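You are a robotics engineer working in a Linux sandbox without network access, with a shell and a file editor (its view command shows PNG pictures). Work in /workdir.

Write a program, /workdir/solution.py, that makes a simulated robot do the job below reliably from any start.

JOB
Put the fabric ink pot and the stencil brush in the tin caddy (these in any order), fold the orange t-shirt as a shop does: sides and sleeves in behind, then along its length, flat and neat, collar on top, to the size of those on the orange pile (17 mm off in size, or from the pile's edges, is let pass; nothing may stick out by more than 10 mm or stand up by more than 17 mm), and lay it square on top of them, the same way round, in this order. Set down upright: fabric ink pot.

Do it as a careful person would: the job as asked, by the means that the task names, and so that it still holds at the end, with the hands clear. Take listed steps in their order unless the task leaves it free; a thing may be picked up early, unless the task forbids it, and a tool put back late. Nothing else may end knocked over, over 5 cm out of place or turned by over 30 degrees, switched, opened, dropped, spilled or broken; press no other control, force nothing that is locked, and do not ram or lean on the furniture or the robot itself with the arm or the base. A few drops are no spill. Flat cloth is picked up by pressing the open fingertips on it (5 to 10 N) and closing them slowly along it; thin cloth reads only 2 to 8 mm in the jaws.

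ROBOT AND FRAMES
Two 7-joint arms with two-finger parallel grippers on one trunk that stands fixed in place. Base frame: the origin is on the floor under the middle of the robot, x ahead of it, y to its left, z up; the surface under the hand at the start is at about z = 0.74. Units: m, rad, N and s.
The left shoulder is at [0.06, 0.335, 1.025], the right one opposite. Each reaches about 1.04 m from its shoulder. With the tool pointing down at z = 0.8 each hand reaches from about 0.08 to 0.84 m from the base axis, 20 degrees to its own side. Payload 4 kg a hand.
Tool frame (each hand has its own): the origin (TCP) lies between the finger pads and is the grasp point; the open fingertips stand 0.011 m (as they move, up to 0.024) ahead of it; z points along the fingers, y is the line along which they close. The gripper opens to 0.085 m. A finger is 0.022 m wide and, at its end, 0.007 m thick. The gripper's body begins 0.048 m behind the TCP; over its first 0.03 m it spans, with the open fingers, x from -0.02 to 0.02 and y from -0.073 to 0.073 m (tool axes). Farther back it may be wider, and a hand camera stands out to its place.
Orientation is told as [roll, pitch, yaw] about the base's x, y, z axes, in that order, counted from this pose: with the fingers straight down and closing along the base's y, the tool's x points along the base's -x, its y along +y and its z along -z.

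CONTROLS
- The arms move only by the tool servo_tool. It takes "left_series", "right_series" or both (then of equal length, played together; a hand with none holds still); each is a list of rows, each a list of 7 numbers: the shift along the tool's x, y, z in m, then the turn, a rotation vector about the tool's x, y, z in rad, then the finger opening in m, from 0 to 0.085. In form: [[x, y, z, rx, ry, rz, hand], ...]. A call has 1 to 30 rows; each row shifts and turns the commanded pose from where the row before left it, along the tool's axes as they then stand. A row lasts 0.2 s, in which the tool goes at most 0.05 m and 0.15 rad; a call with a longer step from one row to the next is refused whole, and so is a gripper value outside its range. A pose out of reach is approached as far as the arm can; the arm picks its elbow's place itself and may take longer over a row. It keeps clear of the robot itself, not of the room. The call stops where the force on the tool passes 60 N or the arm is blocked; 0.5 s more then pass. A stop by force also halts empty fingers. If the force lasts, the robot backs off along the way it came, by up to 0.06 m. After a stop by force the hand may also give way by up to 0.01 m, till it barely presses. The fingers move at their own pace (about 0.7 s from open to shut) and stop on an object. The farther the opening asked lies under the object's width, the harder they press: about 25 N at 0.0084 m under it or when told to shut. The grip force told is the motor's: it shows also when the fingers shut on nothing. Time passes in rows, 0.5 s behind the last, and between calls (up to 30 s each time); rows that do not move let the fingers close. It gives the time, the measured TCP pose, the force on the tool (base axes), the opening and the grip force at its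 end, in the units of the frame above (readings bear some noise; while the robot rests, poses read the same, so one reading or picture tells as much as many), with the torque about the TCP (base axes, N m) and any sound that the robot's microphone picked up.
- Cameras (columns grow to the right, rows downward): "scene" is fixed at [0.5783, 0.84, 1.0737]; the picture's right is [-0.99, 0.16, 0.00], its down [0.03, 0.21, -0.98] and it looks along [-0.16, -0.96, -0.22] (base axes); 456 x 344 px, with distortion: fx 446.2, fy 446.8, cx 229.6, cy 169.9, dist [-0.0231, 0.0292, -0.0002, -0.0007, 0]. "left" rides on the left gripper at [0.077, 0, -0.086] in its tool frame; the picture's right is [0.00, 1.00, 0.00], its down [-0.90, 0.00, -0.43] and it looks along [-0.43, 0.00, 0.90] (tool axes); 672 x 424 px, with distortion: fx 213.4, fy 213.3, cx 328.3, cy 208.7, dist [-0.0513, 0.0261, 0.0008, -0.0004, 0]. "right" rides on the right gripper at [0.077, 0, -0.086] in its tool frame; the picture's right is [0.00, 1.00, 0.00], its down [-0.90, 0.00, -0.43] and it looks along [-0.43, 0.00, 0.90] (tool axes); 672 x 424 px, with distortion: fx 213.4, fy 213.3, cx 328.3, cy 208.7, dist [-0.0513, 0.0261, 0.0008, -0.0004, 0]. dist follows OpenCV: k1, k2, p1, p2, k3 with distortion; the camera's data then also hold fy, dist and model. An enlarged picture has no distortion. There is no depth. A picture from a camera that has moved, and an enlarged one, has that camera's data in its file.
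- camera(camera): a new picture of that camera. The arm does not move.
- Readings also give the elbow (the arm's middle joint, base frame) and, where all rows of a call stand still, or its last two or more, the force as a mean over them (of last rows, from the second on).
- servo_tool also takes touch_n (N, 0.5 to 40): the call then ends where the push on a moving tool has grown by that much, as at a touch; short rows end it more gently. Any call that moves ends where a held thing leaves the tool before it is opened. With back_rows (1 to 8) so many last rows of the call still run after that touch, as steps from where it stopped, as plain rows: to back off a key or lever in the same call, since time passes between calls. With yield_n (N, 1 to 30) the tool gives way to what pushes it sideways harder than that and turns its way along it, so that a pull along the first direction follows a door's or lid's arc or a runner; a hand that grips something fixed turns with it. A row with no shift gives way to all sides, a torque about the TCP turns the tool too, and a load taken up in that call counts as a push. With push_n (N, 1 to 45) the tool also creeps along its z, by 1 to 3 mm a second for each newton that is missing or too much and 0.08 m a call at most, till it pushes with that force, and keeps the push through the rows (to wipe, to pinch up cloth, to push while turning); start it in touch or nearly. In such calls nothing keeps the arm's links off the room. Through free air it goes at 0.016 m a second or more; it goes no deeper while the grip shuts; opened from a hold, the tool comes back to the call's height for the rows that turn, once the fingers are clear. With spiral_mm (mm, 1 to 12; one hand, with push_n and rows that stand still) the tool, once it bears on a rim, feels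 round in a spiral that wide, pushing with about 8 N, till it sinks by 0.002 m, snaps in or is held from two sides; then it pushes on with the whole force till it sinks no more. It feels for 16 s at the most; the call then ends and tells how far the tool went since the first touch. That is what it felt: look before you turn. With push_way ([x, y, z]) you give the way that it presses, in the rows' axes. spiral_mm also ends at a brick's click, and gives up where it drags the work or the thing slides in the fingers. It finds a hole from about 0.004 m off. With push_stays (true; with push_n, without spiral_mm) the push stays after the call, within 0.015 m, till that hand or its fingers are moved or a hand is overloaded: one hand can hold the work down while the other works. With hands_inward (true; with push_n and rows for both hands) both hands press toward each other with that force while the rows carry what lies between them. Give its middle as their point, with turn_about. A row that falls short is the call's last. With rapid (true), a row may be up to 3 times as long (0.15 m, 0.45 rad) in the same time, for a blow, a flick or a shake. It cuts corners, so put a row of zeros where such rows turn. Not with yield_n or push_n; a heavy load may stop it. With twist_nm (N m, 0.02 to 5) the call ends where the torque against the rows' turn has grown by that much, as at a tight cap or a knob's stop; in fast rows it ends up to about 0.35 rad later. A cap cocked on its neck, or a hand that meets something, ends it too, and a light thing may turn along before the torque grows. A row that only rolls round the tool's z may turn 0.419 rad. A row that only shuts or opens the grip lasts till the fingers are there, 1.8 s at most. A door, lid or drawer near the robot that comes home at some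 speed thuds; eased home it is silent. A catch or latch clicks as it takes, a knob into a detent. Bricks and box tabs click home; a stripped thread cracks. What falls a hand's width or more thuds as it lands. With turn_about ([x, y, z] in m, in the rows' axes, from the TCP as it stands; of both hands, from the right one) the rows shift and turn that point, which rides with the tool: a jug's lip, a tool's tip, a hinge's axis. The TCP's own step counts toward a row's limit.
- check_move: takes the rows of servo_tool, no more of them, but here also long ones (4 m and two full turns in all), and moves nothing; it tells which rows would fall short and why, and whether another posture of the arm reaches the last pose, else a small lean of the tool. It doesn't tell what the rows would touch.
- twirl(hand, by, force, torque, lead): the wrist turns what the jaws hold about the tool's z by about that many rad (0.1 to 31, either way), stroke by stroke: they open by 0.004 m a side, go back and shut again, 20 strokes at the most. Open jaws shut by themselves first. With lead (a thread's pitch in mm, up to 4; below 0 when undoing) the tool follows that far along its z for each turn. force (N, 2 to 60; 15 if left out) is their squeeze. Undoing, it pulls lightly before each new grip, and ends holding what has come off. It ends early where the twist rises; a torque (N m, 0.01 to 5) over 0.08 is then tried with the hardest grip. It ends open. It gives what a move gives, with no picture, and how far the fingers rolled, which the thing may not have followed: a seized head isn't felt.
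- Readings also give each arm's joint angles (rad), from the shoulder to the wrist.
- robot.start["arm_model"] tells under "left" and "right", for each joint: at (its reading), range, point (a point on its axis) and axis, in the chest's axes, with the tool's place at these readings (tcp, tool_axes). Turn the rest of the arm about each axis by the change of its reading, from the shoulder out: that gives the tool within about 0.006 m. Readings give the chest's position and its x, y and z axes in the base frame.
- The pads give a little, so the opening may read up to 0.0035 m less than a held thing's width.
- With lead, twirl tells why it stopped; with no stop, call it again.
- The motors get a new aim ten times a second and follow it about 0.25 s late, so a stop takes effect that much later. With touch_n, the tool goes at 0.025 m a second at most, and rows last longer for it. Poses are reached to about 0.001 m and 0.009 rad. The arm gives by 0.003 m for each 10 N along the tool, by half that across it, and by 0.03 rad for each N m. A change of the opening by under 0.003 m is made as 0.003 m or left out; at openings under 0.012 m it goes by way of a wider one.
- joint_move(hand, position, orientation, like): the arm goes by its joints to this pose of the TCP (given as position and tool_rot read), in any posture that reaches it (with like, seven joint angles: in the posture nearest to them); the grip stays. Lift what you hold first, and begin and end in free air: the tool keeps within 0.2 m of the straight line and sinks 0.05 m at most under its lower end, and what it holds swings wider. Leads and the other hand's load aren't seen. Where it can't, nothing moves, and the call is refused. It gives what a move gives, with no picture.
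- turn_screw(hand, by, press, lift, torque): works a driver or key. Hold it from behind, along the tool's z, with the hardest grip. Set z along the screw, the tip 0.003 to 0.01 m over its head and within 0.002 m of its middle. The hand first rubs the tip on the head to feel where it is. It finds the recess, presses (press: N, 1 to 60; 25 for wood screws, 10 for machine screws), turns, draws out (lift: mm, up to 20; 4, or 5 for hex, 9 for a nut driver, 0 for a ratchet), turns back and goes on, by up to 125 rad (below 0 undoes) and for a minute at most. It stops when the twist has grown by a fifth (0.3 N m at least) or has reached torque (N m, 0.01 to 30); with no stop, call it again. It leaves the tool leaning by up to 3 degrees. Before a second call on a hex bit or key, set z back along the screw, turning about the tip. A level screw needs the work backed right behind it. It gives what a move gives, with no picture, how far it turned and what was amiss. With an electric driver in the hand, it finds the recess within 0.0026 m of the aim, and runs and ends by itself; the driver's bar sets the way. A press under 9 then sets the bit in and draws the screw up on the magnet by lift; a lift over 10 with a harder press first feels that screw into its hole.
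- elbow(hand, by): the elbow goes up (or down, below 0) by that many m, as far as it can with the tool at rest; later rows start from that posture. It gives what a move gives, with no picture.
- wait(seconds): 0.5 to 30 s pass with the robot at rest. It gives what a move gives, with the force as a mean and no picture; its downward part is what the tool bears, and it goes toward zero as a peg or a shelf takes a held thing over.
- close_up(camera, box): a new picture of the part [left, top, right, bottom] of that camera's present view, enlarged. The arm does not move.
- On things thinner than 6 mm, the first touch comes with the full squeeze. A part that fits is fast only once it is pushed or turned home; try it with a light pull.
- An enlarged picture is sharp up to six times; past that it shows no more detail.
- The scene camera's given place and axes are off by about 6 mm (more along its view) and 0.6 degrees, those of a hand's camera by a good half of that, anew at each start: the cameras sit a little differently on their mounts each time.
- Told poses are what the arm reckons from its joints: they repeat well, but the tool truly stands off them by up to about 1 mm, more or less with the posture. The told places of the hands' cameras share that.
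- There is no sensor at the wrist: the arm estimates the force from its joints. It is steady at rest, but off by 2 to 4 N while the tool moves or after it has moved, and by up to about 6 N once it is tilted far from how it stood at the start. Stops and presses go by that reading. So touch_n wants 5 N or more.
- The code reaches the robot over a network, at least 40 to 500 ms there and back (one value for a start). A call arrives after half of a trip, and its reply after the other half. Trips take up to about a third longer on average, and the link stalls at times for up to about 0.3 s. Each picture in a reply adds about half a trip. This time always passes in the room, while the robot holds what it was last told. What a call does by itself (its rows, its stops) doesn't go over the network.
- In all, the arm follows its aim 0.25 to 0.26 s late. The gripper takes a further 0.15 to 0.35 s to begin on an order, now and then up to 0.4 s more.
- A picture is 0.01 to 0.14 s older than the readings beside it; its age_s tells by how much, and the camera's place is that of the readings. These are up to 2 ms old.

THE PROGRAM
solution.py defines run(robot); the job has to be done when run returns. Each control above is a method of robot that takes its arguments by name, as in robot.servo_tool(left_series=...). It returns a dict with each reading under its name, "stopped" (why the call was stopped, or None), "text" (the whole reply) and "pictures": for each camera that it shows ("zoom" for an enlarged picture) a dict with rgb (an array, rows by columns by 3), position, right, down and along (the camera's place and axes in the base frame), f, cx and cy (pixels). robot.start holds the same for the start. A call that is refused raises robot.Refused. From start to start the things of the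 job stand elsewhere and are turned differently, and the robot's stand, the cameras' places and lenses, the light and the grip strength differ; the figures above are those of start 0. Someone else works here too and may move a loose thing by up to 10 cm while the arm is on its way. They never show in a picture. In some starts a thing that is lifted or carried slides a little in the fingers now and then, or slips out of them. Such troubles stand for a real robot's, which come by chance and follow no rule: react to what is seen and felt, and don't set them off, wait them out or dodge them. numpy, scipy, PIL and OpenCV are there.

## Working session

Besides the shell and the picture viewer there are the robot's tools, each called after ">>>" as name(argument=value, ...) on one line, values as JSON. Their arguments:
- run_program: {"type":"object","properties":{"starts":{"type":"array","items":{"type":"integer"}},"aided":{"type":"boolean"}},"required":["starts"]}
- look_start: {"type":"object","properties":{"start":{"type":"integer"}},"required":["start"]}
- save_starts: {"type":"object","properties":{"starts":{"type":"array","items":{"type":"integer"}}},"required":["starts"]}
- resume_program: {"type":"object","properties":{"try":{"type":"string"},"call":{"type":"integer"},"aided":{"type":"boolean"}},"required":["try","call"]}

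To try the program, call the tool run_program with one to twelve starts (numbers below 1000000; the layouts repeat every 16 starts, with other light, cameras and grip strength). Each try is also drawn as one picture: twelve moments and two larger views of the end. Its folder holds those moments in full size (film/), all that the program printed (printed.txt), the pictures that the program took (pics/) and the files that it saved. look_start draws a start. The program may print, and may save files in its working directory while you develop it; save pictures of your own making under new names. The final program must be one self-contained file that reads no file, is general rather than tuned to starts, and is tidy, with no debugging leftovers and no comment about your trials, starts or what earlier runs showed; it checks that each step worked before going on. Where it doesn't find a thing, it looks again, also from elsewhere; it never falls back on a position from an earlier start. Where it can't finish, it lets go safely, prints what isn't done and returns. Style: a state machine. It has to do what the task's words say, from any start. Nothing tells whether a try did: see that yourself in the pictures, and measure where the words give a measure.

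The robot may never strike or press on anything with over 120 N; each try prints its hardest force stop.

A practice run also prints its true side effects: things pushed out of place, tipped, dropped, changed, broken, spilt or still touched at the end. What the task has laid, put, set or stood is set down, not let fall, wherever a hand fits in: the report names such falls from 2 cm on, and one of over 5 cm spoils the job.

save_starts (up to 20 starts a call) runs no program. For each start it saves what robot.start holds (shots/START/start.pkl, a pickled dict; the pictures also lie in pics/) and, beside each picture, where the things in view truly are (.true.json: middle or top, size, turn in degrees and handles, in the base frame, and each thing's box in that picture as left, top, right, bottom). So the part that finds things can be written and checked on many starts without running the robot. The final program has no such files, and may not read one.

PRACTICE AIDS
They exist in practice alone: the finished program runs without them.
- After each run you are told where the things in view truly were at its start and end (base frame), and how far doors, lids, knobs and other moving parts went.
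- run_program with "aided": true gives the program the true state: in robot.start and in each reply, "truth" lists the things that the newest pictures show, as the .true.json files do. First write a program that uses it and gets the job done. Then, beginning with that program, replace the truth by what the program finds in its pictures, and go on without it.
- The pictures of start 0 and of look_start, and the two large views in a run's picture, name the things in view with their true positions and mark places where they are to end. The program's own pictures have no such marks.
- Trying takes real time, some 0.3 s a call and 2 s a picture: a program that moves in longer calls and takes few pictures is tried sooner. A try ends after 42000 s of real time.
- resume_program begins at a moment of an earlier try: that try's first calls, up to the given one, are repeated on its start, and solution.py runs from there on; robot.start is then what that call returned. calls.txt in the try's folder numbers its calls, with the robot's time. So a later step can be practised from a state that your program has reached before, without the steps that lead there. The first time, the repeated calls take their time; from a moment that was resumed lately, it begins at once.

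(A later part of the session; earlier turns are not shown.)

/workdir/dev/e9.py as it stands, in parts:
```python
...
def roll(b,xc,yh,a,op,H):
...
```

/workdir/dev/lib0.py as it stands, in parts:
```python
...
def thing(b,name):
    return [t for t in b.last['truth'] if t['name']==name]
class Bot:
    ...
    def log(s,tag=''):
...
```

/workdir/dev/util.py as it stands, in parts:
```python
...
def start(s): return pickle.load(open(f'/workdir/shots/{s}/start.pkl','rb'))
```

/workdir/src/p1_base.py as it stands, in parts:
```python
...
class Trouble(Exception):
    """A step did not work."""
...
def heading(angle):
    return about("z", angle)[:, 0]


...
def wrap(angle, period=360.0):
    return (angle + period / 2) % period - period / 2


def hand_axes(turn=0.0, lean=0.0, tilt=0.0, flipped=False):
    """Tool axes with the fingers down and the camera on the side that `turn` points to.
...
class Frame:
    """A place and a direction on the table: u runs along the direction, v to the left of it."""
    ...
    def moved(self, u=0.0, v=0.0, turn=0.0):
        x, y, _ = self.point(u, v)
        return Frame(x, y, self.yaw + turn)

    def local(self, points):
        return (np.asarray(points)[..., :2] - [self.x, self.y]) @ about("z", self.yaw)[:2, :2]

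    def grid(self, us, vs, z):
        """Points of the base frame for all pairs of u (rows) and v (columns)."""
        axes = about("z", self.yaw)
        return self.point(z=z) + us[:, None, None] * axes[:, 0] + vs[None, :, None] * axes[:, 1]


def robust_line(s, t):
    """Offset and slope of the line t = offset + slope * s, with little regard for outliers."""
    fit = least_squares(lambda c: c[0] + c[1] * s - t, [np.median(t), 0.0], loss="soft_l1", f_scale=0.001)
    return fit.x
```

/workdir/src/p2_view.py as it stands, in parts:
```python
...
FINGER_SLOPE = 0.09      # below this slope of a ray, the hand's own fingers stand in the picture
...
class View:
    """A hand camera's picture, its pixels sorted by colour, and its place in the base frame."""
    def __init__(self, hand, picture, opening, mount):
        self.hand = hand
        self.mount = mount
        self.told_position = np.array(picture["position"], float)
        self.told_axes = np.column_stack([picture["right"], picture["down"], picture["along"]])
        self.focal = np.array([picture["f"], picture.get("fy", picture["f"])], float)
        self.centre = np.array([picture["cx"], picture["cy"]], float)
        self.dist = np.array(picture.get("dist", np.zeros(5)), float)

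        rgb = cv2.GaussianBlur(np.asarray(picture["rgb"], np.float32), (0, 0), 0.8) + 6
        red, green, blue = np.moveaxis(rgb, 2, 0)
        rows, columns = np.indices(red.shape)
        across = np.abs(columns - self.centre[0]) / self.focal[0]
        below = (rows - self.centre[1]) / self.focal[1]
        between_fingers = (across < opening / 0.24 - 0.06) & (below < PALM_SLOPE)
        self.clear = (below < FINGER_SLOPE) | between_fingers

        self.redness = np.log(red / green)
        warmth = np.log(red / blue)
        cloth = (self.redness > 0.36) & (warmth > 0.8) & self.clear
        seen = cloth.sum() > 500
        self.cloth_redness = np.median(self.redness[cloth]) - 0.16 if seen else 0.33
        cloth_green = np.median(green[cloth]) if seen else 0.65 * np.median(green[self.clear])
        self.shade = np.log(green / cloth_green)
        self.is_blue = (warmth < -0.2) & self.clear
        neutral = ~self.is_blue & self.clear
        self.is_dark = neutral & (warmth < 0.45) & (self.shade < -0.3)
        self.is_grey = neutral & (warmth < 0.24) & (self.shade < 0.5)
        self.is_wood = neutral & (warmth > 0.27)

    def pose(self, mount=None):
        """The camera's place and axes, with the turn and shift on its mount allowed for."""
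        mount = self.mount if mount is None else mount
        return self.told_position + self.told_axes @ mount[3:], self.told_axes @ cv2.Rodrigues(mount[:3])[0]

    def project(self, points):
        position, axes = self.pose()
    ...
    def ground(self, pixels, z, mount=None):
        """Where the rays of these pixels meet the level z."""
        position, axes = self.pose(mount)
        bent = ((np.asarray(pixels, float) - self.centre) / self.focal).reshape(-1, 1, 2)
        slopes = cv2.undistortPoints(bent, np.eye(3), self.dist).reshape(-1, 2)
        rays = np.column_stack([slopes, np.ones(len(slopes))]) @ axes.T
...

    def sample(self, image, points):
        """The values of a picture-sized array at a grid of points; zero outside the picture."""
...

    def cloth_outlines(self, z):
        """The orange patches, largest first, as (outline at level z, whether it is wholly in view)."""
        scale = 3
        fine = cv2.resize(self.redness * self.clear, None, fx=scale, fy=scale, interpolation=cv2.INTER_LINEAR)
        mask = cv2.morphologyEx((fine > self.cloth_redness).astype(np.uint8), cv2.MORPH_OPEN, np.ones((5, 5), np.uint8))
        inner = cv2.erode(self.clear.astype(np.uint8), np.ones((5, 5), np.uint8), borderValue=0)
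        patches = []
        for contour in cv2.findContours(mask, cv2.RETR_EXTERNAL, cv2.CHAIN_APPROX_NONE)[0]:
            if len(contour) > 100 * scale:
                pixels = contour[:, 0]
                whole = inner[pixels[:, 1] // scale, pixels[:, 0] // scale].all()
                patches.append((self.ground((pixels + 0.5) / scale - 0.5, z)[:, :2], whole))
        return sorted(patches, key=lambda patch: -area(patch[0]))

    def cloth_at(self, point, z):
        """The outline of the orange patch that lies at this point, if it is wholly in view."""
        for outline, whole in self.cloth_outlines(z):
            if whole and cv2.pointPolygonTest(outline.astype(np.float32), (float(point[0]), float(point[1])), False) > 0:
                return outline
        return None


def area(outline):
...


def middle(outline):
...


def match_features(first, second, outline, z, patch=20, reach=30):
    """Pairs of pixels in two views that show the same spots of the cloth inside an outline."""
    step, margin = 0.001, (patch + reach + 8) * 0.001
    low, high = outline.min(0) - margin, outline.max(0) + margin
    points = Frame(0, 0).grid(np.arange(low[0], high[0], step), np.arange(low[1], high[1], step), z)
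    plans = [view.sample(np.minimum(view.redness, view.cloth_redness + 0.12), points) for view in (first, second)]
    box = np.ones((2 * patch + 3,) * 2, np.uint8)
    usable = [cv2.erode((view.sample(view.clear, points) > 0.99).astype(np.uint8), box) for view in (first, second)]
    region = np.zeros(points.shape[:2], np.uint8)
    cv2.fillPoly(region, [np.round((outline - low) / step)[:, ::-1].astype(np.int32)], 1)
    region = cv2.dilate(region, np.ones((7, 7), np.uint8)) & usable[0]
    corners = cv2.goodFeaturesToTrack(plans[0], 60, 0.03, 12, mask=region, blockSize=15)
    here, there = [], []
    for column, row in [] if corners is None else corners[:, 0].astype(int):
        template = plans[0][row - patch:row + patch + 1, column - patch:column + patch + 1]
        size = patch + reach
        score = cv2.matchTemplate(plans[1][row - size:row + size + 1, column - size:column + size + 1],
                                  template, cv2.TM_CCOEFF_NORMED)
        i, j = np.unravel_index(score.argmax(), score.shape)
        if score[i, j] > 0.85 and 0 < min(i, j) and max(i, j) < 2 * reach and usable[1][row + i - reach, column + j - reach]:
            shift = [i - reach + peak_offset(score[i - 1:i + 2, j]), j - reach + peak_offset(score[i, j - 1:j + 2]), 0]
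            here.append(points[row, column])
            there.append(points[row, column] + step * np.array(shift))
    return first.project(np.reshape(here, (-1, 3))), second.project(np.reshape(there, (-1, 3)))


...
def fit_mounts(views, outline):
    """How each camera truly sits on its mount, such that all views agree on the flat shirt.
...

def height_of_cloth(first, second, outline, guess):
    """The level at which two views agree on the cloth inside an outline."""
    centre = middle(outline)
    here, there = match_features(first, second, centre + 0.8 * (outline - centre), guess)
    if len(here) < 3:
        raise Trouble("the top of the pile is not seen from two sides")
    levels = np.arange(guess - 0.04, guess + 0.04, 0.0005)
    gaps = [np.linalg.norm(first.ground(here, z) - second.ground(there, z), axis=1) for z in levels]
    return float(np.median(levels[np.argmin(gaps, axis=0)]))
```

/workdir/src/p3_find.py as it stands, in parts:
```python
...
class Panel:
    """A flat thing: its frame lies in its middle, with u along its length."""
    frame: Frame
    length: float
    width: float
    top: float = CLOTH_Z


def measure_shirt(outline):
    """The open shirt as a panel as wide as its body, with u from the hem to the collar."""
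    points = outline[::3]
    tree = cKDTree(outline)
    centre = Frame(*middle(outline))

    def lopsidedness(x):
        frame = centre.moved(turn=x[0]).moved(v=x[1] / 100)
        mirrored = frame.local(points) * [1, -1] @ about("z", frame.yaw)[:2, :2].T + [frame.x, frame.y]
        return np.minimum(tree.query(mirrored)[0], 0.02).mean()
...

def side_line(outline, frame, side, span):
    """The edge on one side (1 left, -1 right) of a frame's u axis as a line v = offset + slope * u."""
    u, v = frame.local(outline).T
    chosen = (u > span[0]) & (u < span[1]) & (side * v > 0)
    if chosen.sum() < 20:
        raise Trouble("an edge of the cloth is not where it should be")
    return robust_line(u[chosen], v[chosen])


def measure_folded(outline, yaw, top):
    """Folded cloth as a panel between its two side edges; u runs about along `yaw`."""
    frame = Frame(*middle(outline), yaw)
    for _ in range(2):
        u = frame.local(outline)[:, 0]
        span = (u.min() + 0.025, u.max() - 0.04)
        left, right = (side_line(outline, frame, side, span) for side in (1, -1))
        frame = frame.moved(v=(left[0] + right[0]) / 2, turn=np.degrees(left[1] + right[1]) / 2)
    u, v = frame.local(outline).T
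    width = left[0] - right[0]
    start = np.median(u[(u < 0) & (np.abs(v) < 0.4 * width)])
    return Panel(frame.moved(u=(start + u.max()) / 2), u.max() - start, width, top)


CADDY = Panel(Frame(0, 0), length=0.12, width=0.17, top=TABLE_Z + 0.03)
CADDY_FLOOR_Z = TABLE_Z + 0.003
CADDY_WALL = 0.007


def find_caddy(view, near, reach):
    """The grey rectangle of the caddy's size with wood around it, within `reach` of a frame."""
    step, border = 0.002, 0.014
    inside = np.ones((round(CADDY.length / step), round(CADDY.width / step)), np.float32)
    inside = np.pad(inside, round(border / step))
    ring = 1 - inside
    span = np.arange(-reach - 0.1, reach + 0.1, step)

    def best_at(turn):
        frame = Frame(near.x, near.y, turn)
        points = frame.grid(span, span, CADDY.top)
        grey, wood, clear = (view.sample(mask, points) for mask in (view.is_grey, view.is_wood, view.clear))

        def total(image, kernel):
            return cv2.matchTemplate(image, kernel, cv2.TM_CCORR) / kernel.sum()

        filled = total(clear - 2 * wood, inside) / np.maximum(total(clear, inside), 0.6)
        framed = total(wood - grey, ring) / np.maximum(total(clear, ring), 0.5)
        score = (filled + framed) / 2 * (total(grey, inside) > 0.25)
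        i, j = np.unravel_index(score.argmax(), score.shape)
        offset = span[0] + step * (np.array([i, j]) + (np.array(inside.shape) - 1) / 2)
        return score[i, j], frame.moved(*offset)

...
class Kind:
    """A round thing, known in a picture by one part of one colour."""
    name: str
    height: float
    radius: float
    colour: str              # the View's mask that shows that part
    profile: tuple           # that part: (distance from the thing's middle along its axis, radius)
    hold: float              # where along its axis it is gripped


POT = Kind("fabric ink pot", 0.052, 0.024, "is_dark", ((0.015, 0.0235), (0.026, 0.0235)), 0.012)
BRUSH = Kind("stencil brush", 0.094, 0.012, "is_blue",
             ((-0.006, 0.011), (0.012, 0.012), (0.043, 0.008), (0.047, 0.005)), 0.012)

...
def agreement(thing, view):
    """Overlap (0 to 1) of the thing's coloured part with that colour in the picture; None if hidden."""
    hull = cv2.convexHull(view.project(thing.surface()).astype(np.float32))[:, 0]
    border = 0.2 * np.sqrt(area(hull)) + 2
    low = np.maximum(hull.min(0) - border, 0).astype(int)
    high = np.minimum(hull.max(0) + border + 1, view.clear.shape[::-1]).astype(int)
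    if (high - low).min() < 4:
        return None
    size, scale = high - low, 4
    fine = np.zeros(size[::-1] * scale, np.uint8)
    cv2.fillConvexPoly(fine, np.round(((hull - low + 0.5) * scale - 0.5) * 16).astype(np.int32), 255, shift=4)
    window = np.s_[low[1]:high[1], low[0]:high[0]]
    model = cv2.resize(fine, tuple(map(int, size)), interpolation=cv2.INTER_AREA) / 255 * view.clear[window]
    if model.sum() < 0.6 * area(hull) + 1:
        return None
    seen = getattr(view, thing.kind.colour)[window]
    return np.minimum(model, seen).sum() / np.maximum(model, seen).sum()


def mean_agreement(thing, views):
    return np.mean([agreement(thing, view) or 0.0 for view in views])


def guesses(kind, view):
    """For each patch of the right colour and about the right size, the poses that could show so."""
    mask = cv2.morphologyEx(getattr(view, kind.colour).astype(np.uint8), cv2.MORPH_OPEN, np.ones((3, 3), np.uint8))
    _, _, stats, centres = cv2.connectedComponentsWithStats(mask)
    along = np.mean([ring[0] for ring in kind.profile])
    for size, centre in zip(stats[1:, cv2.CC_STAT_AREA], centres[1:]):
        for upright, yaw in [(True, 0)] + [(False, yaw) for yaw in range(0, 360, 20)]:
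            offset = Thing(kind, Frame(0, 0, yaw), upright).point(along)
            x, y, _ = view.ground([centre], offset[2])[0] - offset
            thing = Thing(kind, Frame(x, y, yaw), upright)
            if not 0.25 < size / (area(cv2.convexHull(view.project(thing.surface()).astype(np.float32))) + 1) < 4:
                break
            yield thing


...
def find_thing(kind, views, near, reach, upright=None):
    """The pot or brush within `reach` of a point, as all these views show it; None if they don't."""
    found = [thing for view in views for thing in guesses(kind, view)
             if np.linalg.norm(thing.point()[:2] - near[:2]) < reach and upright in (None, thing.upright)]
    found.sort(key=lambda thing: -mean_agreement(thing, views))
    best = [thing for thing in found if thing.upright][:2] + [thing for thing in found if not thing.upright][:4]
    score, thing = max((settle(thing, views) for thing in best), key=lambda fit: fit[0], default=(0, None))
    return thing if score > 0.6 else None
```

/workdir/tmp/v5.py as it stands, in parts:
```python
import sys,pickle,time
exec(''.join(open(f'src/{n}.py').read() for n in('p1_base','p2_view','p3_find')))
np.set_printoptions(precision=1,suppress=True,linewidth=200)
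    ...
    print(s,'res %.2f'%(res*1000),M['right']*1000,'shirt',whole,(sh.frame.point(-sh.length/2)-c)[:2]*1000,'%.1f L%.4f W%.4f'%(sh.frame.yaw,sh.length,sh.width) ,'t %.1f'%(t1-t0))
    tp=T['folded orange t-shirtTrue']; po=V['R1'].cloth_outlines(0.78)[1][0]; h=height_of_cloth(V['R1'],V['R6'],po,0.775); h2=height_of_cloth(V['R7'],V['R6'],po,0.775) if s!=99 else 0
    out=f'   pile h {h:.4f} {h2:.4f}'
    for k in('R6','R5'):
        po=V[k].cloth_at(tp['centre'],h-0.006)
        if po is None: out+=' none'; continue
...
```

View /workdir/tmp/m.png

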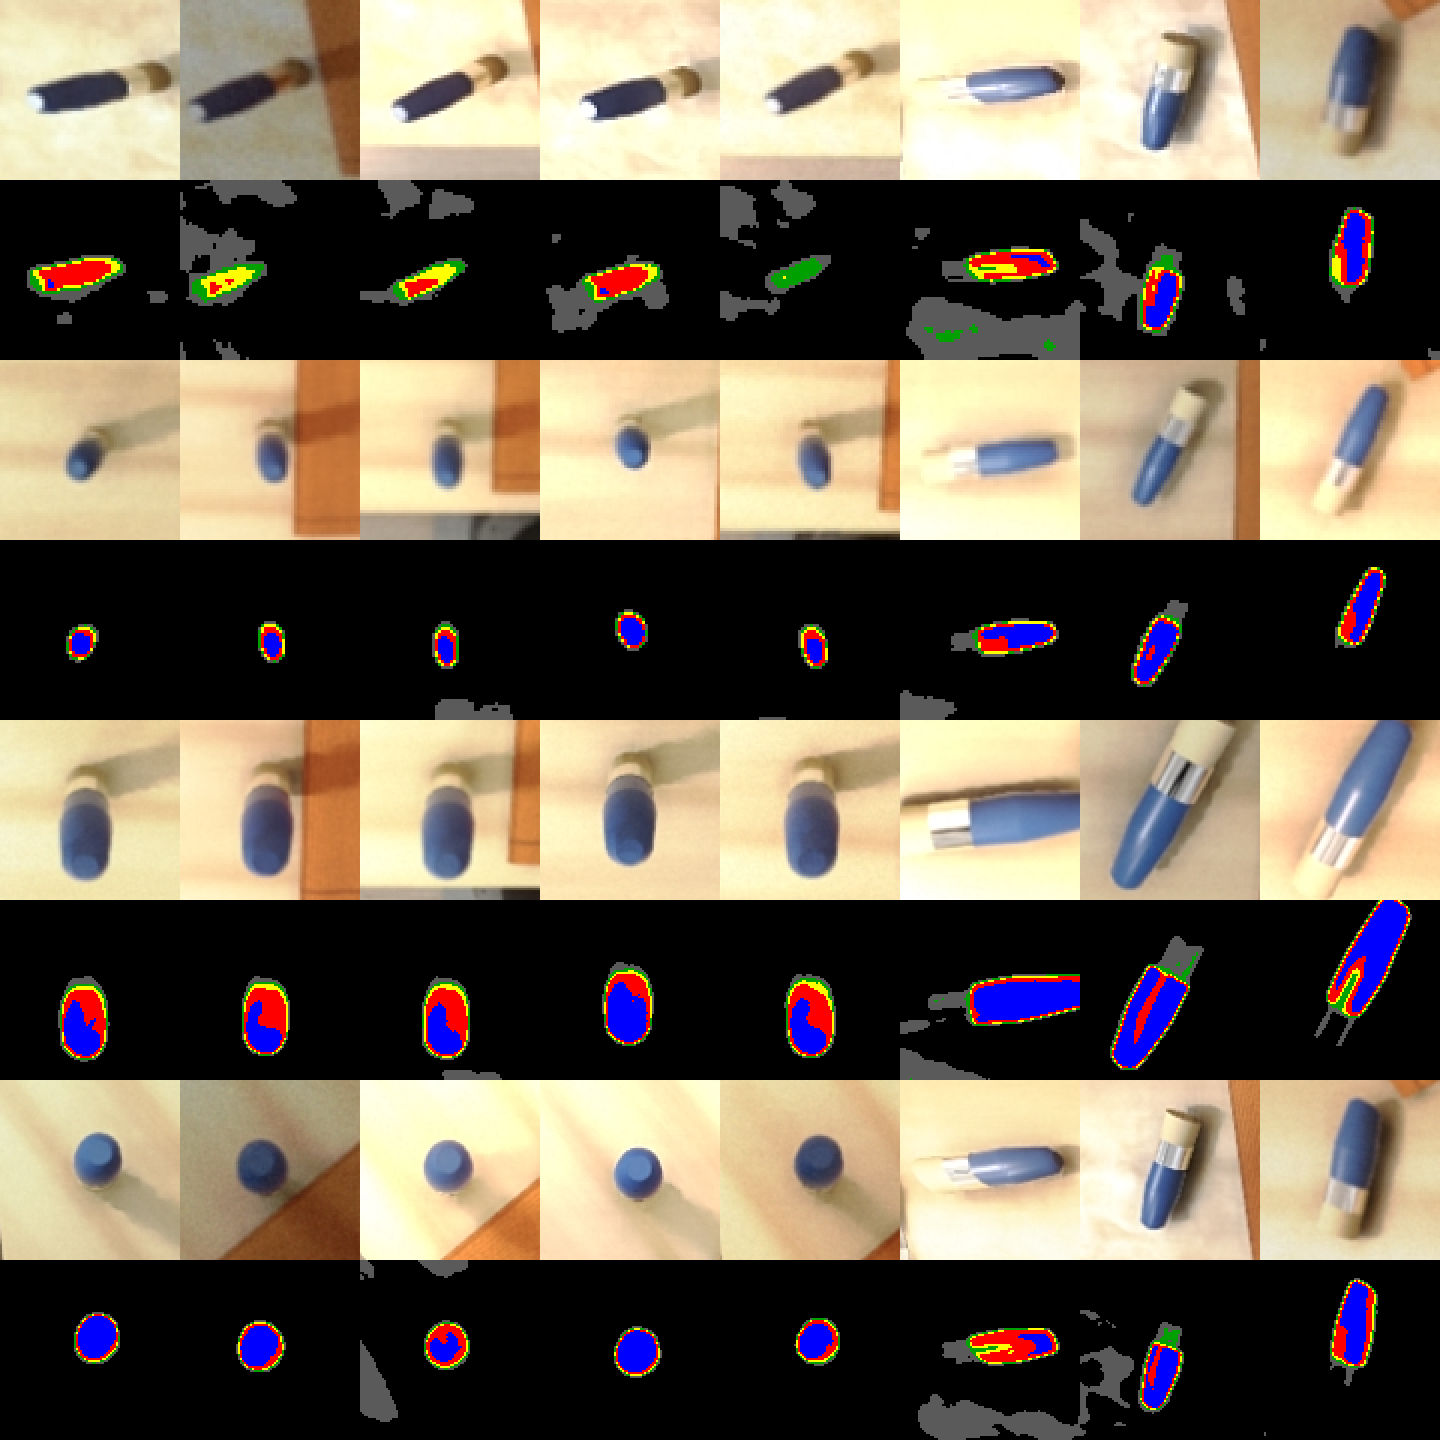

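```bash
cd /workdir && python3 - <<'E'
s=open('src/p2_view.py').read()
s=s.replace('''        self.cloth_redness = np.median(self.redness[cloth]) - 0.16 if seen else 0.33
''','''        self.cloth_redness = np.median(self.redness[cloth]) - 0.18 if seen else 0.32
''')
a=s.index("        self.shade ="); b=s.index("    def pose(")
s=s[:a]+'''        shade = np.log(green / cloth_green)
        blue = (warmth < -0.2) & self.clear
        beside_blue = cv2.dilate(blue.astype(np.uint8), np.ones((5, 5), np.uint8)) > 0
        dark = (warmth < 0.45) & (shade < -0.3) & self.clear
        self.masks = {
            "blue": blue,
            "bluish": ((warmth < -0.1) | (beside_blue & (warmth < 0.12)) | (dark & (warmth < 0.2))) & self.clear,
            "dark": dark & ~beside_blue,
            "grey": (warmth < 0.24) & (shade < 0.5) & self.clear,
            "warm": (warmth > 0.27) & self.clear,
        }

'''+s[b:]
a=s.index("def height_of_cloth")
s=s[:a]+'''def height_of_cloth(first, second, outline):
    """The level at which two views agree best on the cloth inside an outline."""
    centre, half = middle(outline), 0.42 * np.ptp(outline, axis=0)
    spans = [np.arange(-h, h, 0.002) for h in half]

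    def likeness(z):
        points = Frame(*centre).grid(*spans, z)
        both = np.minimum(first.sample(first.clear, points), second.sample(second.clear, points)) > 0.99
        if both.mean() < 0.5:
            return 0.0
        return np.corrcoef(*(view.sample(view.redness, points)[both] for view in (first, second)))[0, 1]

    level = max(np.arange(TABLE_Z, TABLE_Z + 0.12, 0.001), key=likeness)
    if likeness(level) < 0.7:
        raise Trouble("the top of the pile is not seen from two sides")
    return float(level)

'''
s=s.replace('''                patches.append((self.ground((pixels + 0.5) / scale - 0.5, z)[:, :2], whole))''','''                patches.append((self.ground((pixels + 0.5) / scale - 0.5, z)[:, :2], whole))''')
open('src/p2_view.py','w').write(s)
s=open('src/p3_find.py').read()
s=s.replace('''        grey, wood, clear = (view.sample(mask, points) for mask in (view.is_grey, view.is_wood, view.clear))
''','''        grey, wood, clear = (view.sample(mask, points) for mask in (view.masks["grey"], view.masks["warm"], view.clear))
''')
s=s.replace('''    colour: str              # the View's mask that shows that part
''','''    core: str                # the View's mask that shows the core of that part
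    colour: str              # and the one that shows all of it
''')
s=s.replace('"is_dark", ((','"dark", "dark", ((').replace('"is_blue",\n','"blue", "bluish",\n')
s=s.replace("getattr(view, thing.kind.colour)[window]","view.masks[thing.kind.colour][window]")
s=s.replace("getattr(view, kind.colour).astype","view.masks[kind.core].astype")
s=s.replace('''def measure_folded(outline, yaw, top):
    """Folded cloth as a panel between its two side edges; u runs about along `yaw`."""
''','''def measure_folded(outline, yaw, top):
    """Folded cloth as a panel between its two side edges; u runs about along `yaw`."""
''')
s=s.replace('''    start = np.median(u[(u < 0) & (np.abs(v) < 0.4 * width)])
''','''    start = np.percentile(u[(u < 0) & (np.abs(v) < 0.4 * width)], 25)
''')
open('src/p3_find.py','w').write(s)
s=open('tmp/v5.py').read()
s=s.replace(",po,0.775)",",po)").replace("V['R1'].cloth_outlines(0.78)[1][0]","V['R1'].cloth_outlines(0.78)[1][0]")
s=s.replace("exec(''.join(open(f'src/{n}.py').read() for n in('p1_base','p2_view','p3_find')))","exec(''.join(open(f'src/{n}.py').read() for n in('p1_base','p2_view','p3_find'))); FINGER_SLOPE=0.12")
s=s.replace("po=V[k].cloth_at(tp['centre'],h-0.006)","po=[o for o,w in V[k].cloth_outlines(h-0.006) if np.linalg.norm(middle(o)-tp['centre'][:2])<0.05]; po=po[0] if po else None")
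open('tmp/v5.py','w').write(s)
E
python3 tmp/v5.py
```

```text
0 res 0.18 [ 1.7  3.7 -1.7 -2.2  4.  -7.2] shirt True [ 2.4 -2.7] 0.0 L0.4455 W0.3272 t 1.1
   pile h 0.7730 0.7710 [10.3 -0.6] -0.6 L0.2028 W0.1769 [12.6 -0.8] -1.5 L0.1986 W0.1784 cad [ 2. -1.] 0 cad [ 0. -1.] 0 t 2.0
   k pot U(2.1,-2.3) 0.87 R8 U(1.2,-1.5) 0.97 brush U(-0.6,-0.9) 0.80 L2 U(-5.1,-0.1) 0.85  R9 U(1.4,0.3) 0.94  t 0.3
2 res 0.19 [-8.4  8.7 -1.4  3.  -2.2  5.2] shirt False [ 1.5 -1.6] 0.0 L0.4463 W0.3288 t 1.0
   pile h 0.7730 0.7700 [12.4  0.6] -1.0 L0.2008 W0.1797 [12.8  1.4] -1.3 L0.1983 W0.1788 cad [0. 1.] 0 cad [2. 1.] 0 t 1.7
   k pot U(1.6,-0.4) 0.86 R8 U(1.1,0.2) 0.95 brush U(-2.1,0.8) 0.68 L2 U(-4.8,0.2) 0.85  R9 U(1.1,1.3) 0.93  t 0.3
3 res 0.17 [-3.5  9.1 -7.3 -0.7  0.5  0.5] shirt True [ 1.9 -2.7] 0.1 L0.4451 W0.3276 t 0.9
   pile h 0.7720 0.7710 [11.7 -0.1] -0.5 L0.2019 W0.1784 [13.4  0. ] -1.4 L0.1979 W0.1793 cad [0. 1.] 0 cad [ 0. -1.] 0 t 1.7
   k pot U(2.0,-1.8) 0.90 R8 U(1.1,-0.5) 0.97 brush L(-0.6,3.2,2) 0.77 L2 L(-0.5,0.3,-0) 0.85  t 0.4
4 res 0.14 [-4.5  2.3 -1.2  1.6 -0.6 -1.9] shirt False [ 1.4 -1.1] -0.0 L0.4443 W0.3276 t 1.0
   pile h 0.7730 0.7700 [10.7  0.9] -0.9 L0.2018 W0.1765 [23.4  1.1] -1.4 L0.1755 W0.1769 cad [0. 1.] 0 cad [0. 1.] 0 t 1.6
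   k pot U(0.3,0.7) 0.83 R8 U(0.9,-0.8) 0.93 brush U(-1.4,0.3) 0.74 L2 U(-7.3,-1.0) 0.85  R9 U(0.8,1.2) 0.92  t 0.3
5 res 0.23 [-0.8 -5.5 -0.4  0.3 -1.9 -3.2] shirt False [ 2.3 -1.4] -0.1 L0.4447 W0.3284 t 0.9
   pile h 0.7710 0.7680 [11.4 -1.9] -0.1 L0.1989 W0.1759 [10.  -0.8] -0.3 L0.2040 W0.1756 cad [0. 1.] 0 cad [ 0. -1.] 0 t 1.6
   k pot U(1.2,-1.2) 0.87 R8 U(1.2,-1.4) 0.96 brush U(-1.4,-1.3) 0.83 L2 U(-5.8,-2.5) 0.87  R9 U(1.6,-0.4) 0.94  t 0.3
8 res 0.18 [-3.1 -0.5 -7.9 -1.7  1.8  3. ] shirt True [-0.5 -1.5] 0.2 L0.4450 W0.3266 t 0.9
   pile h 0.7710 0.7690 [8.7 1.6] -0.7 L0.2010 W0.1772 [25.3  1.6] -1.2 L0.1671 W0.1779 cad [-2.  3.] 0 cad [-2.  1.] 0 t 1.7
   k pot U(-0.4,0.7) 0.86 R8 U(-1.0,-0.2) 0.95 brush L(-3.7,1.7,-0) 0.83 L2 L(-0.7,-0.4,-0) 0.94  t 0.4
9 res 0.29 [-10.5   2.2   0.1   1.8   1.1  -7. ] shirt True [ 0.8 -2. ] -0.1 L0.4450 W0.3290 t 0.9
   pile h 0.7760 0.7720 [ 9.2 -0.2] -1.4 L0.2044 W0.1772 [12.  0.] -1.6 L0.1976 W0.1770 cad [-2. -1.] 0 cad [ 0. -1.] 0 t 1.6
   k pot U(-0.3,-2.0) 0.86 R8 U(0.2,-0.4) 0.95 brush L(0.1,1.9,-0) 0.88 L2 L(-0.3,0.0,1) 0.91  t 0.4
10 res 0.16 [-7.8 -2.1 -3.6 -1.6  2.2 -1.6] shirt True [ 0.6 -3. ] -0.2 L0.4454 W0.3287 t 0.9
   pile h 0.7730 0.7680 [12.7 -0.7] -3.2 L0.1977 W0.1786 [10.1 -1.4] -0.6 L0.1981 W0.1748 cad [-2. -1.] 0 cad [-2. -1.] 0 t 1.6
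   k pot U(-0.9,-1.0) 0.81 R8 U(-0.4,-4.1) 0.92 brush U(-1.6,-1.8) 0.64 L2 U(-3.9,-1.3) 0.82  R9 U(-0.2,-1.0) 0.86  t 0.3
12 res 0.15 [-5.7  1.2 -1.4  0.   2.6 -1.8] shirt True [ 3.1 -1.1] 0.1 L0.4459 W0.3284 t 0.9
   pile h 0.7710 0.7700 [10.9  0.4] -0.5 L0.2052 W0.1783 [13.6  0.4] -1.1 L0.1987 W0.1788 cad [2. 1.] 0 cad [ 2. -1.] 0 t 1.9
   k pot U(1.9,-0.0) 0.87 R8 U(1.7,0.0) 0.95 brush L(-0.2,5.1,2) 0.86 L2 L(-0.5,0.6,1) 0.90  t 0.4
13 res 0.17 [-3.6  1.8  4.7 -0.3 -0.2  2.8] shirt False [ 0.3 -2.8] 0.1 L0.4083 W0.3281 t 0.9
   pile h 0.7710 0.7690 [0.7 0. ] -1.0 L0.2226 W0.1771 [10.7  0.4] -1.6 L0.2014 W0.1785 cad [-2.  1.] 0 cad [-1.   0.4] 2 t 1.7
   k pot U(-2.2,-1.1) 0.77 R8 U(-0.9,-1.8) 0.91 brush L(-3.2,-1.3,2) 0.82 L2 L(-3.1,-0.6,-0) 0.94  t 0.3
14 res 0.14 [ 1.3 -0.5  4.   2.5 -0.5  0.8] shirt False [ 1.9 -1.6] -0.0 L0.4454 W0.3277 t 0.9
   pile h 0.7730 0.7710 [10.4  0.4] -0.6 L0.2009 W0.1767 [11.6  1.1] -1.3 L0.1984 W0.1774 cad [ 0. -1.] 0 cad [ 0. -1.] 0 t 1.8
   k pot U(0.9,-1.5) 0.91 R8 U(1.5,-1.3) 0.97 brush L(-0.7,3.2,5) 0.79 L2 L(0.8,0.6,0) 0.91  t 0.4
15 res 0.18 [-2.7  0.8  1.3  1.   2.  -1.2] shirt True [ 1.  -2.5] 0.1 L0.4452 W0.3287 t 1.0
   pile h 0.7710 0.7690 [11.5  0.6] -0.9 L0.2003 W0.1785 [11.9  0.8] -1.5 L0.1987 W0.1791 cad [0. 1.] 0 cad [0. 1.] 0 t 1.8
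   k pot U(-0.7,-0.3) 0.80 R8 U(-0.0,-0.5) 0.94 brush L(-2.7,0.5,1) 0.87 L2 L(-2.1,-0.5,0) 0.94  t 0.4
```

```bash
cd /workdir && cat > tmp/v7.py <<'E'
import sys,pickle,time
exec(''.join(open(f'src/{n}.py').read() for n in('p1_base','p2_view','p3_find'))); FINGER_SLOPE=0.12
ims=[]
for s in [0,9]:
    D,T=pickle.load(open(f'runs/014_start{s}/survey.pkl','rb'))
    V={k:View('left' if k[0]=='L' else 'right',p,0.085,np.zeros(6)) for k,p in D.items() if k[-1]!='z'}
    o,whole=V['R1'].cloth_outlines(CLOTH_Z)[0]
    M,res=fit_mounts([V[k] for k in('R1','L1','R2','R3','R4')],o)
    for v in V.values(): v.mount=M[v.hand]
    t=T['folded orange t-shirtTrue']; F=Frame(*t['centre'][:2],t['yaw']+90)
    for k in('R6','R5'):
        us=np.arange(0.14,-0.14,-0.0006); vs=np.arange(0.125,-0.125,-0.0006); P=F.grid(us,vs,0.768)
        im=np.ascontiguousarray(V[k].sample(D[k]['rgb'],P).astype(np.uint8)); c=lambda u,v:(int((0.125-v)/0.0006),int((0.14-u)/0.0006))
        cv2.rectangle(im,c(0.1145,0.0945),c(-0.1145,-0.0945),(0,255,0),1)
        for o,w in V[k].cloth_outlines(0.768):
            for u,v in F.local(o)[::4]: cv2.circle(im,c(u,v),0,(0,0,255),1)
        ims.append(im)
cv2.imwrite('tmp/m.png',np.hstack(ims)[:,:,::-1])
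E
python3 tmp/v7.py
```

```text
(no output)
```

View /workdir/tmp/m.png

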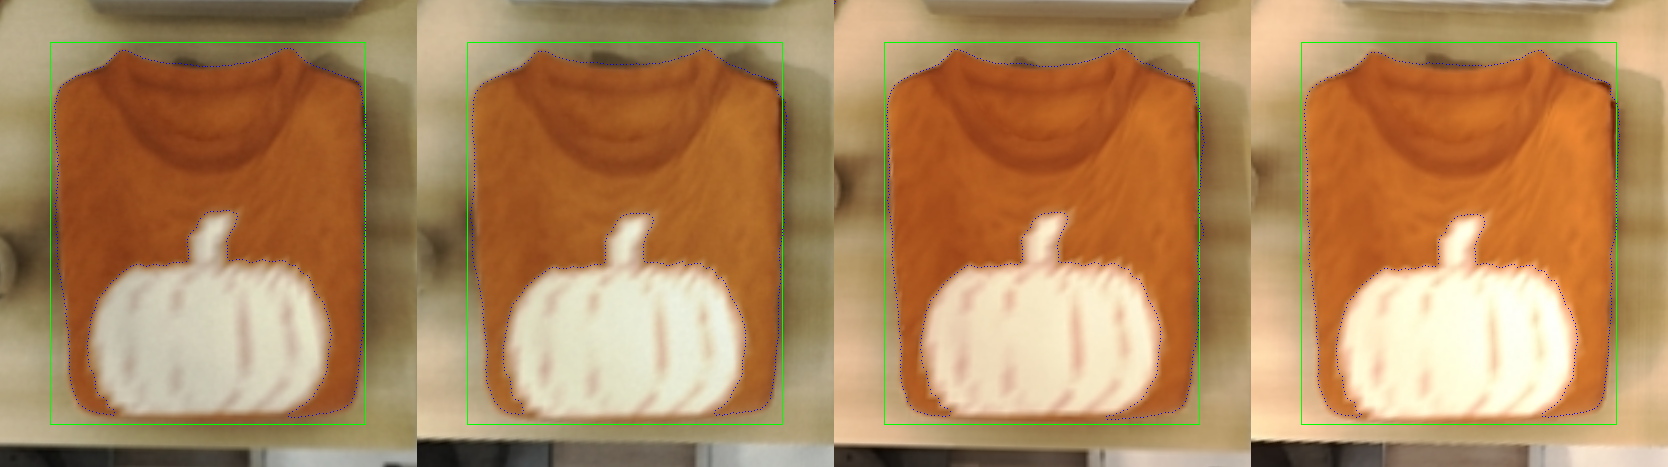

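```bash
cd /workdir && python3 - <<'E'
s=open('src/p3_find.py').read()
a=s.index("def side_line"); b=s.index("CADDY = ")
s=s[:a]+'''def side_line(outline, frame, side, span):
    """The edge on one side (1 left, -1 right) of a frame's u axis as a line v = offset + slope * u."""
    u, v = frame.local(outline).T
    chosen = (u > span[0]) & (u < span[1]) & (side * v > 0)
    if chosen.sum() < 20:
        raise Trouble("an edge of the cloth is not where it should be")
    return robust_line(u[chosen], v[chosen])


def midline(outline, yaw):
    """A frame on the line midway between the side edges of folded cloth, and the width there."""
    frame = Frame(*middle(outline), yaw)
    for _ in range(2):
        u = frame.local(outline)[:, 0]
        left, right = (side_line(outline, frame, side, (u.min() + 0.025, u.max() - 0.04)) for side in (1, -1))
        frame = frame.moved(v=(left[0] + right[0]) / 2, turn=np.degrees(left[1] + right[1]) / 2)
    return frame, left[0] - right[0]


def measure_strip(outline, yaw):
    """The shirt with both sides folded in, with u from the hem to the collar."""
    frame, width = midline(outline, yaw)
    u, v = frame.local(outline).T
    hem = np.median(u[(u < 0) & (np.abs(v) < 0.4 * width)])
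    return Panel(frame.moved(u=(hem + u.max()) / 2), u.max() - hem, width)


def measure_stack(outline, yaw, top):
    """The box round a folded shirt, whose print may reach its edge; u runs about along `yaw`."""
    outline = convex(outline)
    frame, _ = midline(outline, yaw)
    seen = frame.local(outline)
    return Panel(frame.moved(*(seen.min(0) + seen.max(0)) / 2), *np.ptp(seen, axis=0), top)


'''+s[b:]
s=s.replace('''    top: float = CLOTH_Z

''','''    top: float = CLOTH_Z

    @property
    def foot(self):
        """Its frame, moved to the middle of the end where u is least."""
        return self.frame.moved(u=-self.length / 2)

    def distance(self, point):
        """How far a point lies outside it, seen from above; below zero inside."""
        return float(np.max(np.abs(self.frame.local(point)) - [self.length / 2, self.width / 2]))

''')
s=s.replace('''    return np.mean([agreement(thing, view) or 0.0 for view in views])''','''    """The agreement in the two views that show the thing best."""
    return np.mean(sorted(agreement(thing, view) for view in views)[-2:])''')
s=s.replace('''in the picture; None if hidden."""''','''in the picture."""''').replace('''    if (high - low).min() < 4:
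        return None''','''    if (high - low).min() < 4:
        return 0.0''').replace('''area(hull) + 1:
        return None''','''area(hull) + 1:
        return 0.0''')
s=s.replace("return thing if score > 0.6 else None\n","return thing if score > 0.55 else None\n")
open('src/p3_find.py','w').write(s)
s=open('src/p2_view.py').read()
s=s.replace('''            if whole and cv2.pointPolygonTest(outline.astype(np.float32), (float(point[0]), float(point[1])), False) > 0:
                return outline
''','''            if whole and np.linalg.norm(middle(convex(outline)) - point[:2]) < 0.1:
                return outline
''').replace("The outline of the orange patch that lies at this point, if it is wholly in view.","The outline of the orange patch with its middle near this point, if it is wholly in view.")
s=s.replace('''def match_features(''','''def convex(outline):
    """The convex hull of an outline, with a point at every millimetre."""
    corners = cv2.convexHull(outline.astype(np.float32))[:, 0].astype(float)
    return np.vstack([np.linspace(a, b, int(np.linalg.norm(b - a) / 0.001) + 1, endpoint=False)
                      for a, b in zip(corners, np.roll(corners, -1, axis=0))])


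def match_features(''')
open('src/p2_view.py','w').write(s)
E
cat > src/p4_arms.py <<'E'

# ---------------------------------------------------------------- the arms

class Aim(NamedTuple):
    """Where a hand is to go; what is None stays as it is."""
    position: np.ndarray = None
    axes: np.ndarray = None
    opening: float = None


def tips_at(point, axes, opening=None):
    """The aim that brings the fingertips to a point; a leaning finger's lower corner to its level."""
    corner = FINGER_HALF_WIDTH * abs(axes[2, 0])
    return Aim(point + corner * UP - TIP_AHEAD * axes[:, 2], axes, opening)


def camera_over(point, height, turn=0.0):
    """The aim that sets a hand's camera over a point, with the part clear of the fingers centred on it."""
    axes = hand_axes(turn, lean=5.5)
    return Aim(np.array([point[0], point[1], TABLE_Z + height]) - axes @ CAMERA_IN_TOOL, axes, OPEN)


def jaws(opening, hands=HANDS, rows=1):
    return {**{hand: Aim(opening=opening) for hand in hands}, "rows": rows}


class Arms:
    """Moves the hands through stations: dicts of an Aim for each hand, and maybe "step" or "rows"."""

    def __init__(self, robot):
        self.robot = robot
        self.readings = dict(robot.start)
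        self.asked = {hand: min(OPEN, robot.start[hand + "_grip_width"]) for hand in HANDS}
        self.mounts = {hand: np.zeros(6) for hand in HANDS}

    def call(self, control, **arguments):
        try:
            reply = getattr(self.robot, control)(**arguments)
        except self.robot.Refused as refusal:
            raise Trouble(f"{control} was refused: {refusal}") from refusal
        self.readings.update(reply)
        return reply

    def aim(self, hand):
        """The hand as it stands."""
        axes = Rotation.from_euler("xyz", self.readings[hand + "_tool_rot"]).as_matrix() @ FINGERS_DOWN
        return Aim(np.array(self.readings[hand + "_position"], float), axes, self.asked[hand])

    def width(self, hand):
        return self.readings[hand + "_grip_width"]

    def holds(self, hand):
        return self.width(hand) > self.asked[hand] + 0.002

    def look(self, hand):
        picture = self.call("camera", camera=hand)["pictures"][hand]
        return View(hand, picture, self.width(hand), self.mounts[hand])

    def poses_through(self, stations, step):
        """For each row, the aims of the hands that the stations name."""
        now = {hand: self.aim(hand) for hand in HANDS if any(hand in station for station in stations)}
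        poses = []
        for station in stations:
            goal = {hand: Aim(*(old if new is None else new for old, new in zip(aim, station.get(hand, Aim()))))
                    for hand, aim in now.items()}
            turns = {hand: Rotation.from_matrix(now[hand].axes.T @ goal[hand].axes).as_rotvec() for hand in now}
            needs = [np.linalg.norm(goal[hand].position - now[hand].position) / station.get("step", step) for hand in now]
            needs += [np.linalg.norm(turn) / 0.13 for turn in turns.values()]
            count = max(station.get("rows", 1), int(np.ceil(max(needs) - 1e-6)))
            for share in np.arange(1, count + 1) / count:
                poses.append({hand: Aim(aim.position + share * (goal[hand].position - aim.position),
                                        aim.axes @ Rotation.from_rotvec(share * turns[hand]).as_matrix(),
                                        aim.opening + share * (goal[hand].opening - aim.opening))
                              for hand, aim in now.items()})
            now = goal
        return poses

    def play(self, poses, **options):
        """Sends the poses as rows. Returns why the robot stopped, or None."""
        last = {hand: self.aim(hand) for hand in poses[0]}
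        for first in range(0, len(poses), 30):
            series = {hand + "_series": [] for hand in last}
            for pose in poses[first:first + 30]:
                for hand, aim in pose.items():
                    shift = last[hand].axes.T @ (aim.position - last[hand].position)
                    turn = Rotation.from_matrix(last[hand].axes.T @ aim.axes).as_rotvec()
                    self.asked[hand] = float(np.clip(aim.opening, 0.0, OPEN))
                    series[hand + "_series"].append([*shift.tolist(), *turn.tolist(), self.asked[hand]])
                    last[hand] = aim
            stopped = self.call("servo_tool", **series, **options)["stopped"]
            if stopped:
                return stopped
        return None

    def miss(self, pose):
        return max(np.linalg.norm(self.aim(hand).position - aim.position) for hand, aim in pose.items())

    def move(self, *stations, step=0.04):
        """Goes through the stations and comes to rest at the last."""
        poses = self.poses_through((*stations, {"rows": 2}), step)
        stopped = self.play(poses)
        if stopped or self.miss(poses[-1]) > 0.015:
            raise Trouble(stopped or "a hand did not get where it was sent")

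    def feel(self, station, force):
        """Goes slowly toward a station until a hand touches something. Returns the way that is left."""
        poses = self.poses_through([station], 0.005)
        self.play(poses, touch_n=force)
        return self.miss(poses[-1])

    def press(self, *stations, force):
        stopped = self.play(self.poses_through(stations, 0.04), push_n=force)
        if stopped:
            raise Trouble(stopped)

    def forward(self, hand, angles):
        """The TCP, the tool's axes and a point on each joint, at these joint angles."""
        model = self.robot.start["arm_model"][hand]
        axes, shift, joints = np.eye(3), np.array(self.robot.start["chest position"], float), []
        for angle, at, point, axis in zip(angles, model["at"], np.array(model["point"]), np.array(model["axis"])):
            joints.append(axes @ point + shift)
            turn = cv2.Rodrigues(axis * (angle - at))[0]
            shift, axes = shift + axes @ (point - turn @ point), axes @ turn
        return axes @ model["tcp"] + shift, axes @ np.array(model["tool_axes"]).T, np.array(joints)

    def reaches(self, hand, aim):
        """Whether the wrist can stand where this aim needs it with the elbow still bent."""
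        tcp, _, joints = self.forward(hand, self.readings[hand + "_joint angles"])
        shoulder, elbow, wrist = joints[[1, 3, 5]]
        needed = aim.position - np.linalg.norm(tcp - wrist) * aim.axes[:, 2]
        return np.linalg.norm(needed - shoulder) < np.linalg.norm(elbow - shoulder) + np.linalg.norm(wrist - elbow) - 0.02

    def swing(self, hand, aim, elbow_out=0.0):
        """Goes to an aim by the joints, in the elbow-up posture, swivelled outward by `elbow_out`."""
        swivel = np.radians(elbow_out if hand == "left" else -elbow_out)

        def error(angles):
            tcp, axes, joints = self.forward(hand, angles)
            reach = (joints[5] - joints[1]) / np.linalg.norm(joints[5] - joints[1])
            side = np.cross(UP, reach) / np.linalg.norm(np.cross(UP, reach))
            elbow = joints[3] - joints[1]
            return np.r_[tcp - aim.position, 0.3 * cv2.Rodrigues(axes.T @ aim.axes)[0].ravel(),
                         0.1 * (np.arctan2(elbow @ side, elbow @ np.cross(reach, side)) - swivel)]

        limits = [-3, -2.1, -3, 0.05, -3, 0.02, -6], [3, 2.1, 3, 2.5, 3, 2.0, 6]
        like = wrap(least_squares(error, [0, 0.7, 0, 1.4, 0, 1.0, 0], bounds=limits, max_nfev=60).x, 2 * np.pi)
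        orientation = Rotation.from_matrix(aim.axes @ FINGERS_DOWN).as_euler("xyz")
        stopped = self.call("joint_move", hand=hand, position=aim.position.tolist(),
                            orientation=orientation.tolist(), like=like.tolist())["stopped"]
        if stopped or self.miss({hand: aim}) > 0.015:
            raise Trouble(stopped or "a hand did not get where it was sent")

E
cat > src/p5_job.py <<'E'

# ---------------------------------------------------------------- the job

OUTLOOKS = (                     # camera places (x, y, height over the table) for the whole table
    {"left": (0.65, 0.22, 0.55), "right": (0.65, -0.17, 0.55)},
    {"left": (0.58, 0.30, 0.48), "right": (0.69, -0.10, 0.55)},
    {"left": (0.70, 0.15, 0.52), "right": (0.58, -0.28, 0.50)},
)
TRIES_PER_THING = 6
LOW_CARRY = 0.02                 # how high things are carried over the table
HIGH_CARRY = 0.044               # and over the caddy's rim
PILE_NAP = 0.01                  # a folded shirt bears this much above the level of its print

SIDE_PINCH = 0.04                # jaw opening that gathers the front and the back of the shirt
SIDE_PINCH_READS = 0.0026
MIDDLE_PINCH = 0.06              # and the one that gathers the folded-in sides too
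MIDDLE_PINCH_READS = 0.0048
PINCH_INSET = 0.025              # from the hem to the pinch on a side fold
SHOULDER_INSET = 0.04            # from the collar's tips to the other one


class Grip(NamedTuple):
    hand: str
    turn: float
    lean: float


def side_hold(frame, half, u, v, z, turn, tilt=0.0, leans=(0.0, 0.0), opening=None, **more):
    """Both hands on a line along the shirt, `half` from its middle; the left one at the collar's end."""
    centre, along = frame.point(u, v, z), half * heading(frame.yaw + turn)
    return {"left": tips_at(centre + along, hand_axes(frame.yaw + turn, leans[0], tilt, flipped=True), opening),
            "right": tips_at(centre - along, hand_axes(frame.yaw + turn, leans[1], tilt), opening), **more}


def middle_hold(frame, z, tilt=0.0, squeeze=0.0, leans=(40.0, 12.0), opening=None, **more):
    """Both hands on a line across the shirt (the frame's v); `squeeze` from 0 to 1 brings them together.

    Both lean to the left, the left one more: so they clear each other and the room to the right.
    """
    spread = {"left": 0.0476 - 0.022 * squeeze, "right": 0.022 * squeeze - 0.06}
    rise = {"left": 0.002 * squeeze, "right": 0.0}
    return {**{hand: tips_at(frame.point(v=spread[hand], z=z + rise[hand]), hand_axes(frame.yaw - 90, lean, tilt), opening)
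               for hand, lean in zip(HANDS, leans)}, **more}


class Job:
    """Each state is a method that does one step, checks it and returns the next state."""

    def __init__(self, robot):
        self.arms = Arms(robot)
        self.to_do = ["put the fabric ink pot upright in the caddy", "put the stencil brush in the caddy",
                      "fold the t-shirt", "lay it square on the pile"]
        self.to_fetch = [POT, BRUSH]
        self.tries = 0
        self.shirt = self.pile = self.caddy = self.thing = self.grip = self.strip = self.fold_line = None

    def run(self):
        state = self.survey
        while state:
            try:
                state = state()
            except Trouble as trouble:
                state = self.recover(state, trouble)
        print("Not done: " + "; ".join(self.to_do) + "." if self.to_do else "The job is done.")

    def recover(self, state, trouble):
        """Lets go safely. A pot or brush is then looked for anew; anything else ends the job."""
        print(f"{state.__name__}: {trouble}")
        try:
            self.let_go()
        except Trouble as further:
            print(f"let_go: {further}")
            return None
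        return self.locate if self.caddy and self.to_fetch and self.tries < TRIES_PER_THING else None

    def let_go(self):
        arms = self.arms
        arms.call("wait", seconds=0.5)
        holding = [hand for hand in HANDS if arms.holds(hand)]
        if holding:
            drop = min(arms.aim(hand).position[2] for hand in holding) - TABLE_Z - TIP_AHEAD
            arms.feel({hand: Aim(arms.aim(hand).position - drop * UP) for hand in holding}, force=7)
        low = [hand for hand in HANDS if hand in holding or arms.aim(hand).position[2] < TABLE_Z + 0.16]
        if low:
            arms.move({hand: Aim(opening=min(OPEN, arms.width(hand) + 0.015)) for hand in low},
                      {hand: Aim(arms.aim(hand).position - 0.1 * arms.aim(hand).axes[:, 2]) for hand in low}, step=0.025)

    # -- looking

    def outlook(self, places):
        self.arms.move({hand: camera_over(place, place[2]) for hand, place in places.items()})
        return [self.arms.look(hand) for hand in HANDS]

    def cloth_from_above(self, point, height, z=CLOTH_Z):
        """The outline of the cloth at a point; looked at again from higher up and aside if need be."""
        for shift, rise in ((0.0, 0.0), (0.02, 0.04), (-0.02, 0.04)):
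            self.arms.move({"right": camera_over(point + [shift, -abs(shift), 0], min(height + rise, 0.55))})
            outline = self.arms.look("right").cloth_at(point, z)
            if outline is not None:
                return outline
        raise Trouble("the cloth is not wholly in view")

    def survey(self):
        """Finds the shirt, trues the cameras on it, and measures the pile and the caddy."""
        arms = self.arms
        for hand in reversed(HANDS):
            place = OUTLOOKS[0][hand]
            arms.swing(hand, camera_over(place, place[2]), elbow_out=8)
        for places in OUTLOOKS:
            left, right = self.outlook(places)
            patches = [outline for outline, _ in right.cloth_outlines(CLOTH_Z) if area(convex(outline)) > 0.025]
            self.caddy = find_caddy(right, Frame(*places["right"][:2]), 0.4)
            if len(patches) >= 2 and self.caddy:
                break
        else:
            self.caddy = None
            raise Trouble("the t-shirt, the pile and the caddy are not all found")
        caddy, self.caddy = self.caddy, None
        shirt_at, pile_at = (np.r_[middle(convex(outline)), 0.0] for outline in patches[:2])

        views = [left, right]
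        arms.move({"left": self.left_rest(), "right": camera_over(shirt_at + [-0.11, -0.05, 0], 0.34, turn=-80)})
        views.append(arms.look("right"))
        arms.move({"right": camera_over(shirt_at + [-0.08, 0, 0], 0.34)}, {"right": camera_over(shirt_at + [-0.08, 0, 0], 0.34, turn=90)})
        views.append(arms.look("right"))
        mounts, disagreement = fit_mounts(views, patches[0])
        if disagreement > 0.0015:
            raise Trouble("the cameras do not agree")
        arms.mounts = mounts
        right.mount = mounts["right"]

        arms.move({"right": camera_over(shirt_at + [-0.08, -0.15, 0], 0.38)}, {"right": camera_over(pile_at, 0.38)})
        top = height_of_cloth(arms.look("right"), right, convex(patches[1]))
        outline = self.cloth_from_above(pile_at, 0.38, top - 0.004)
        self.pile = measure_stack(outline, 0.0, top + PILE_NAP)
        self.caddy = find_caddy(right, caddy.frame, 0.03) or caddy
        self.shirt = measure_shirt(self.cloth_from_above(shirt_at + [0, -0.1, 0] * np.array(0), 0.55))
        return self.locate

    @staticmethod
    def left_rest():
        return Aim(np.array([0.42, 0.42, TABLE_Z + 0.3]), hand_axes(), OPEN)

E
python3 - <<'E'
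print(1)
E
```

```text
1
```

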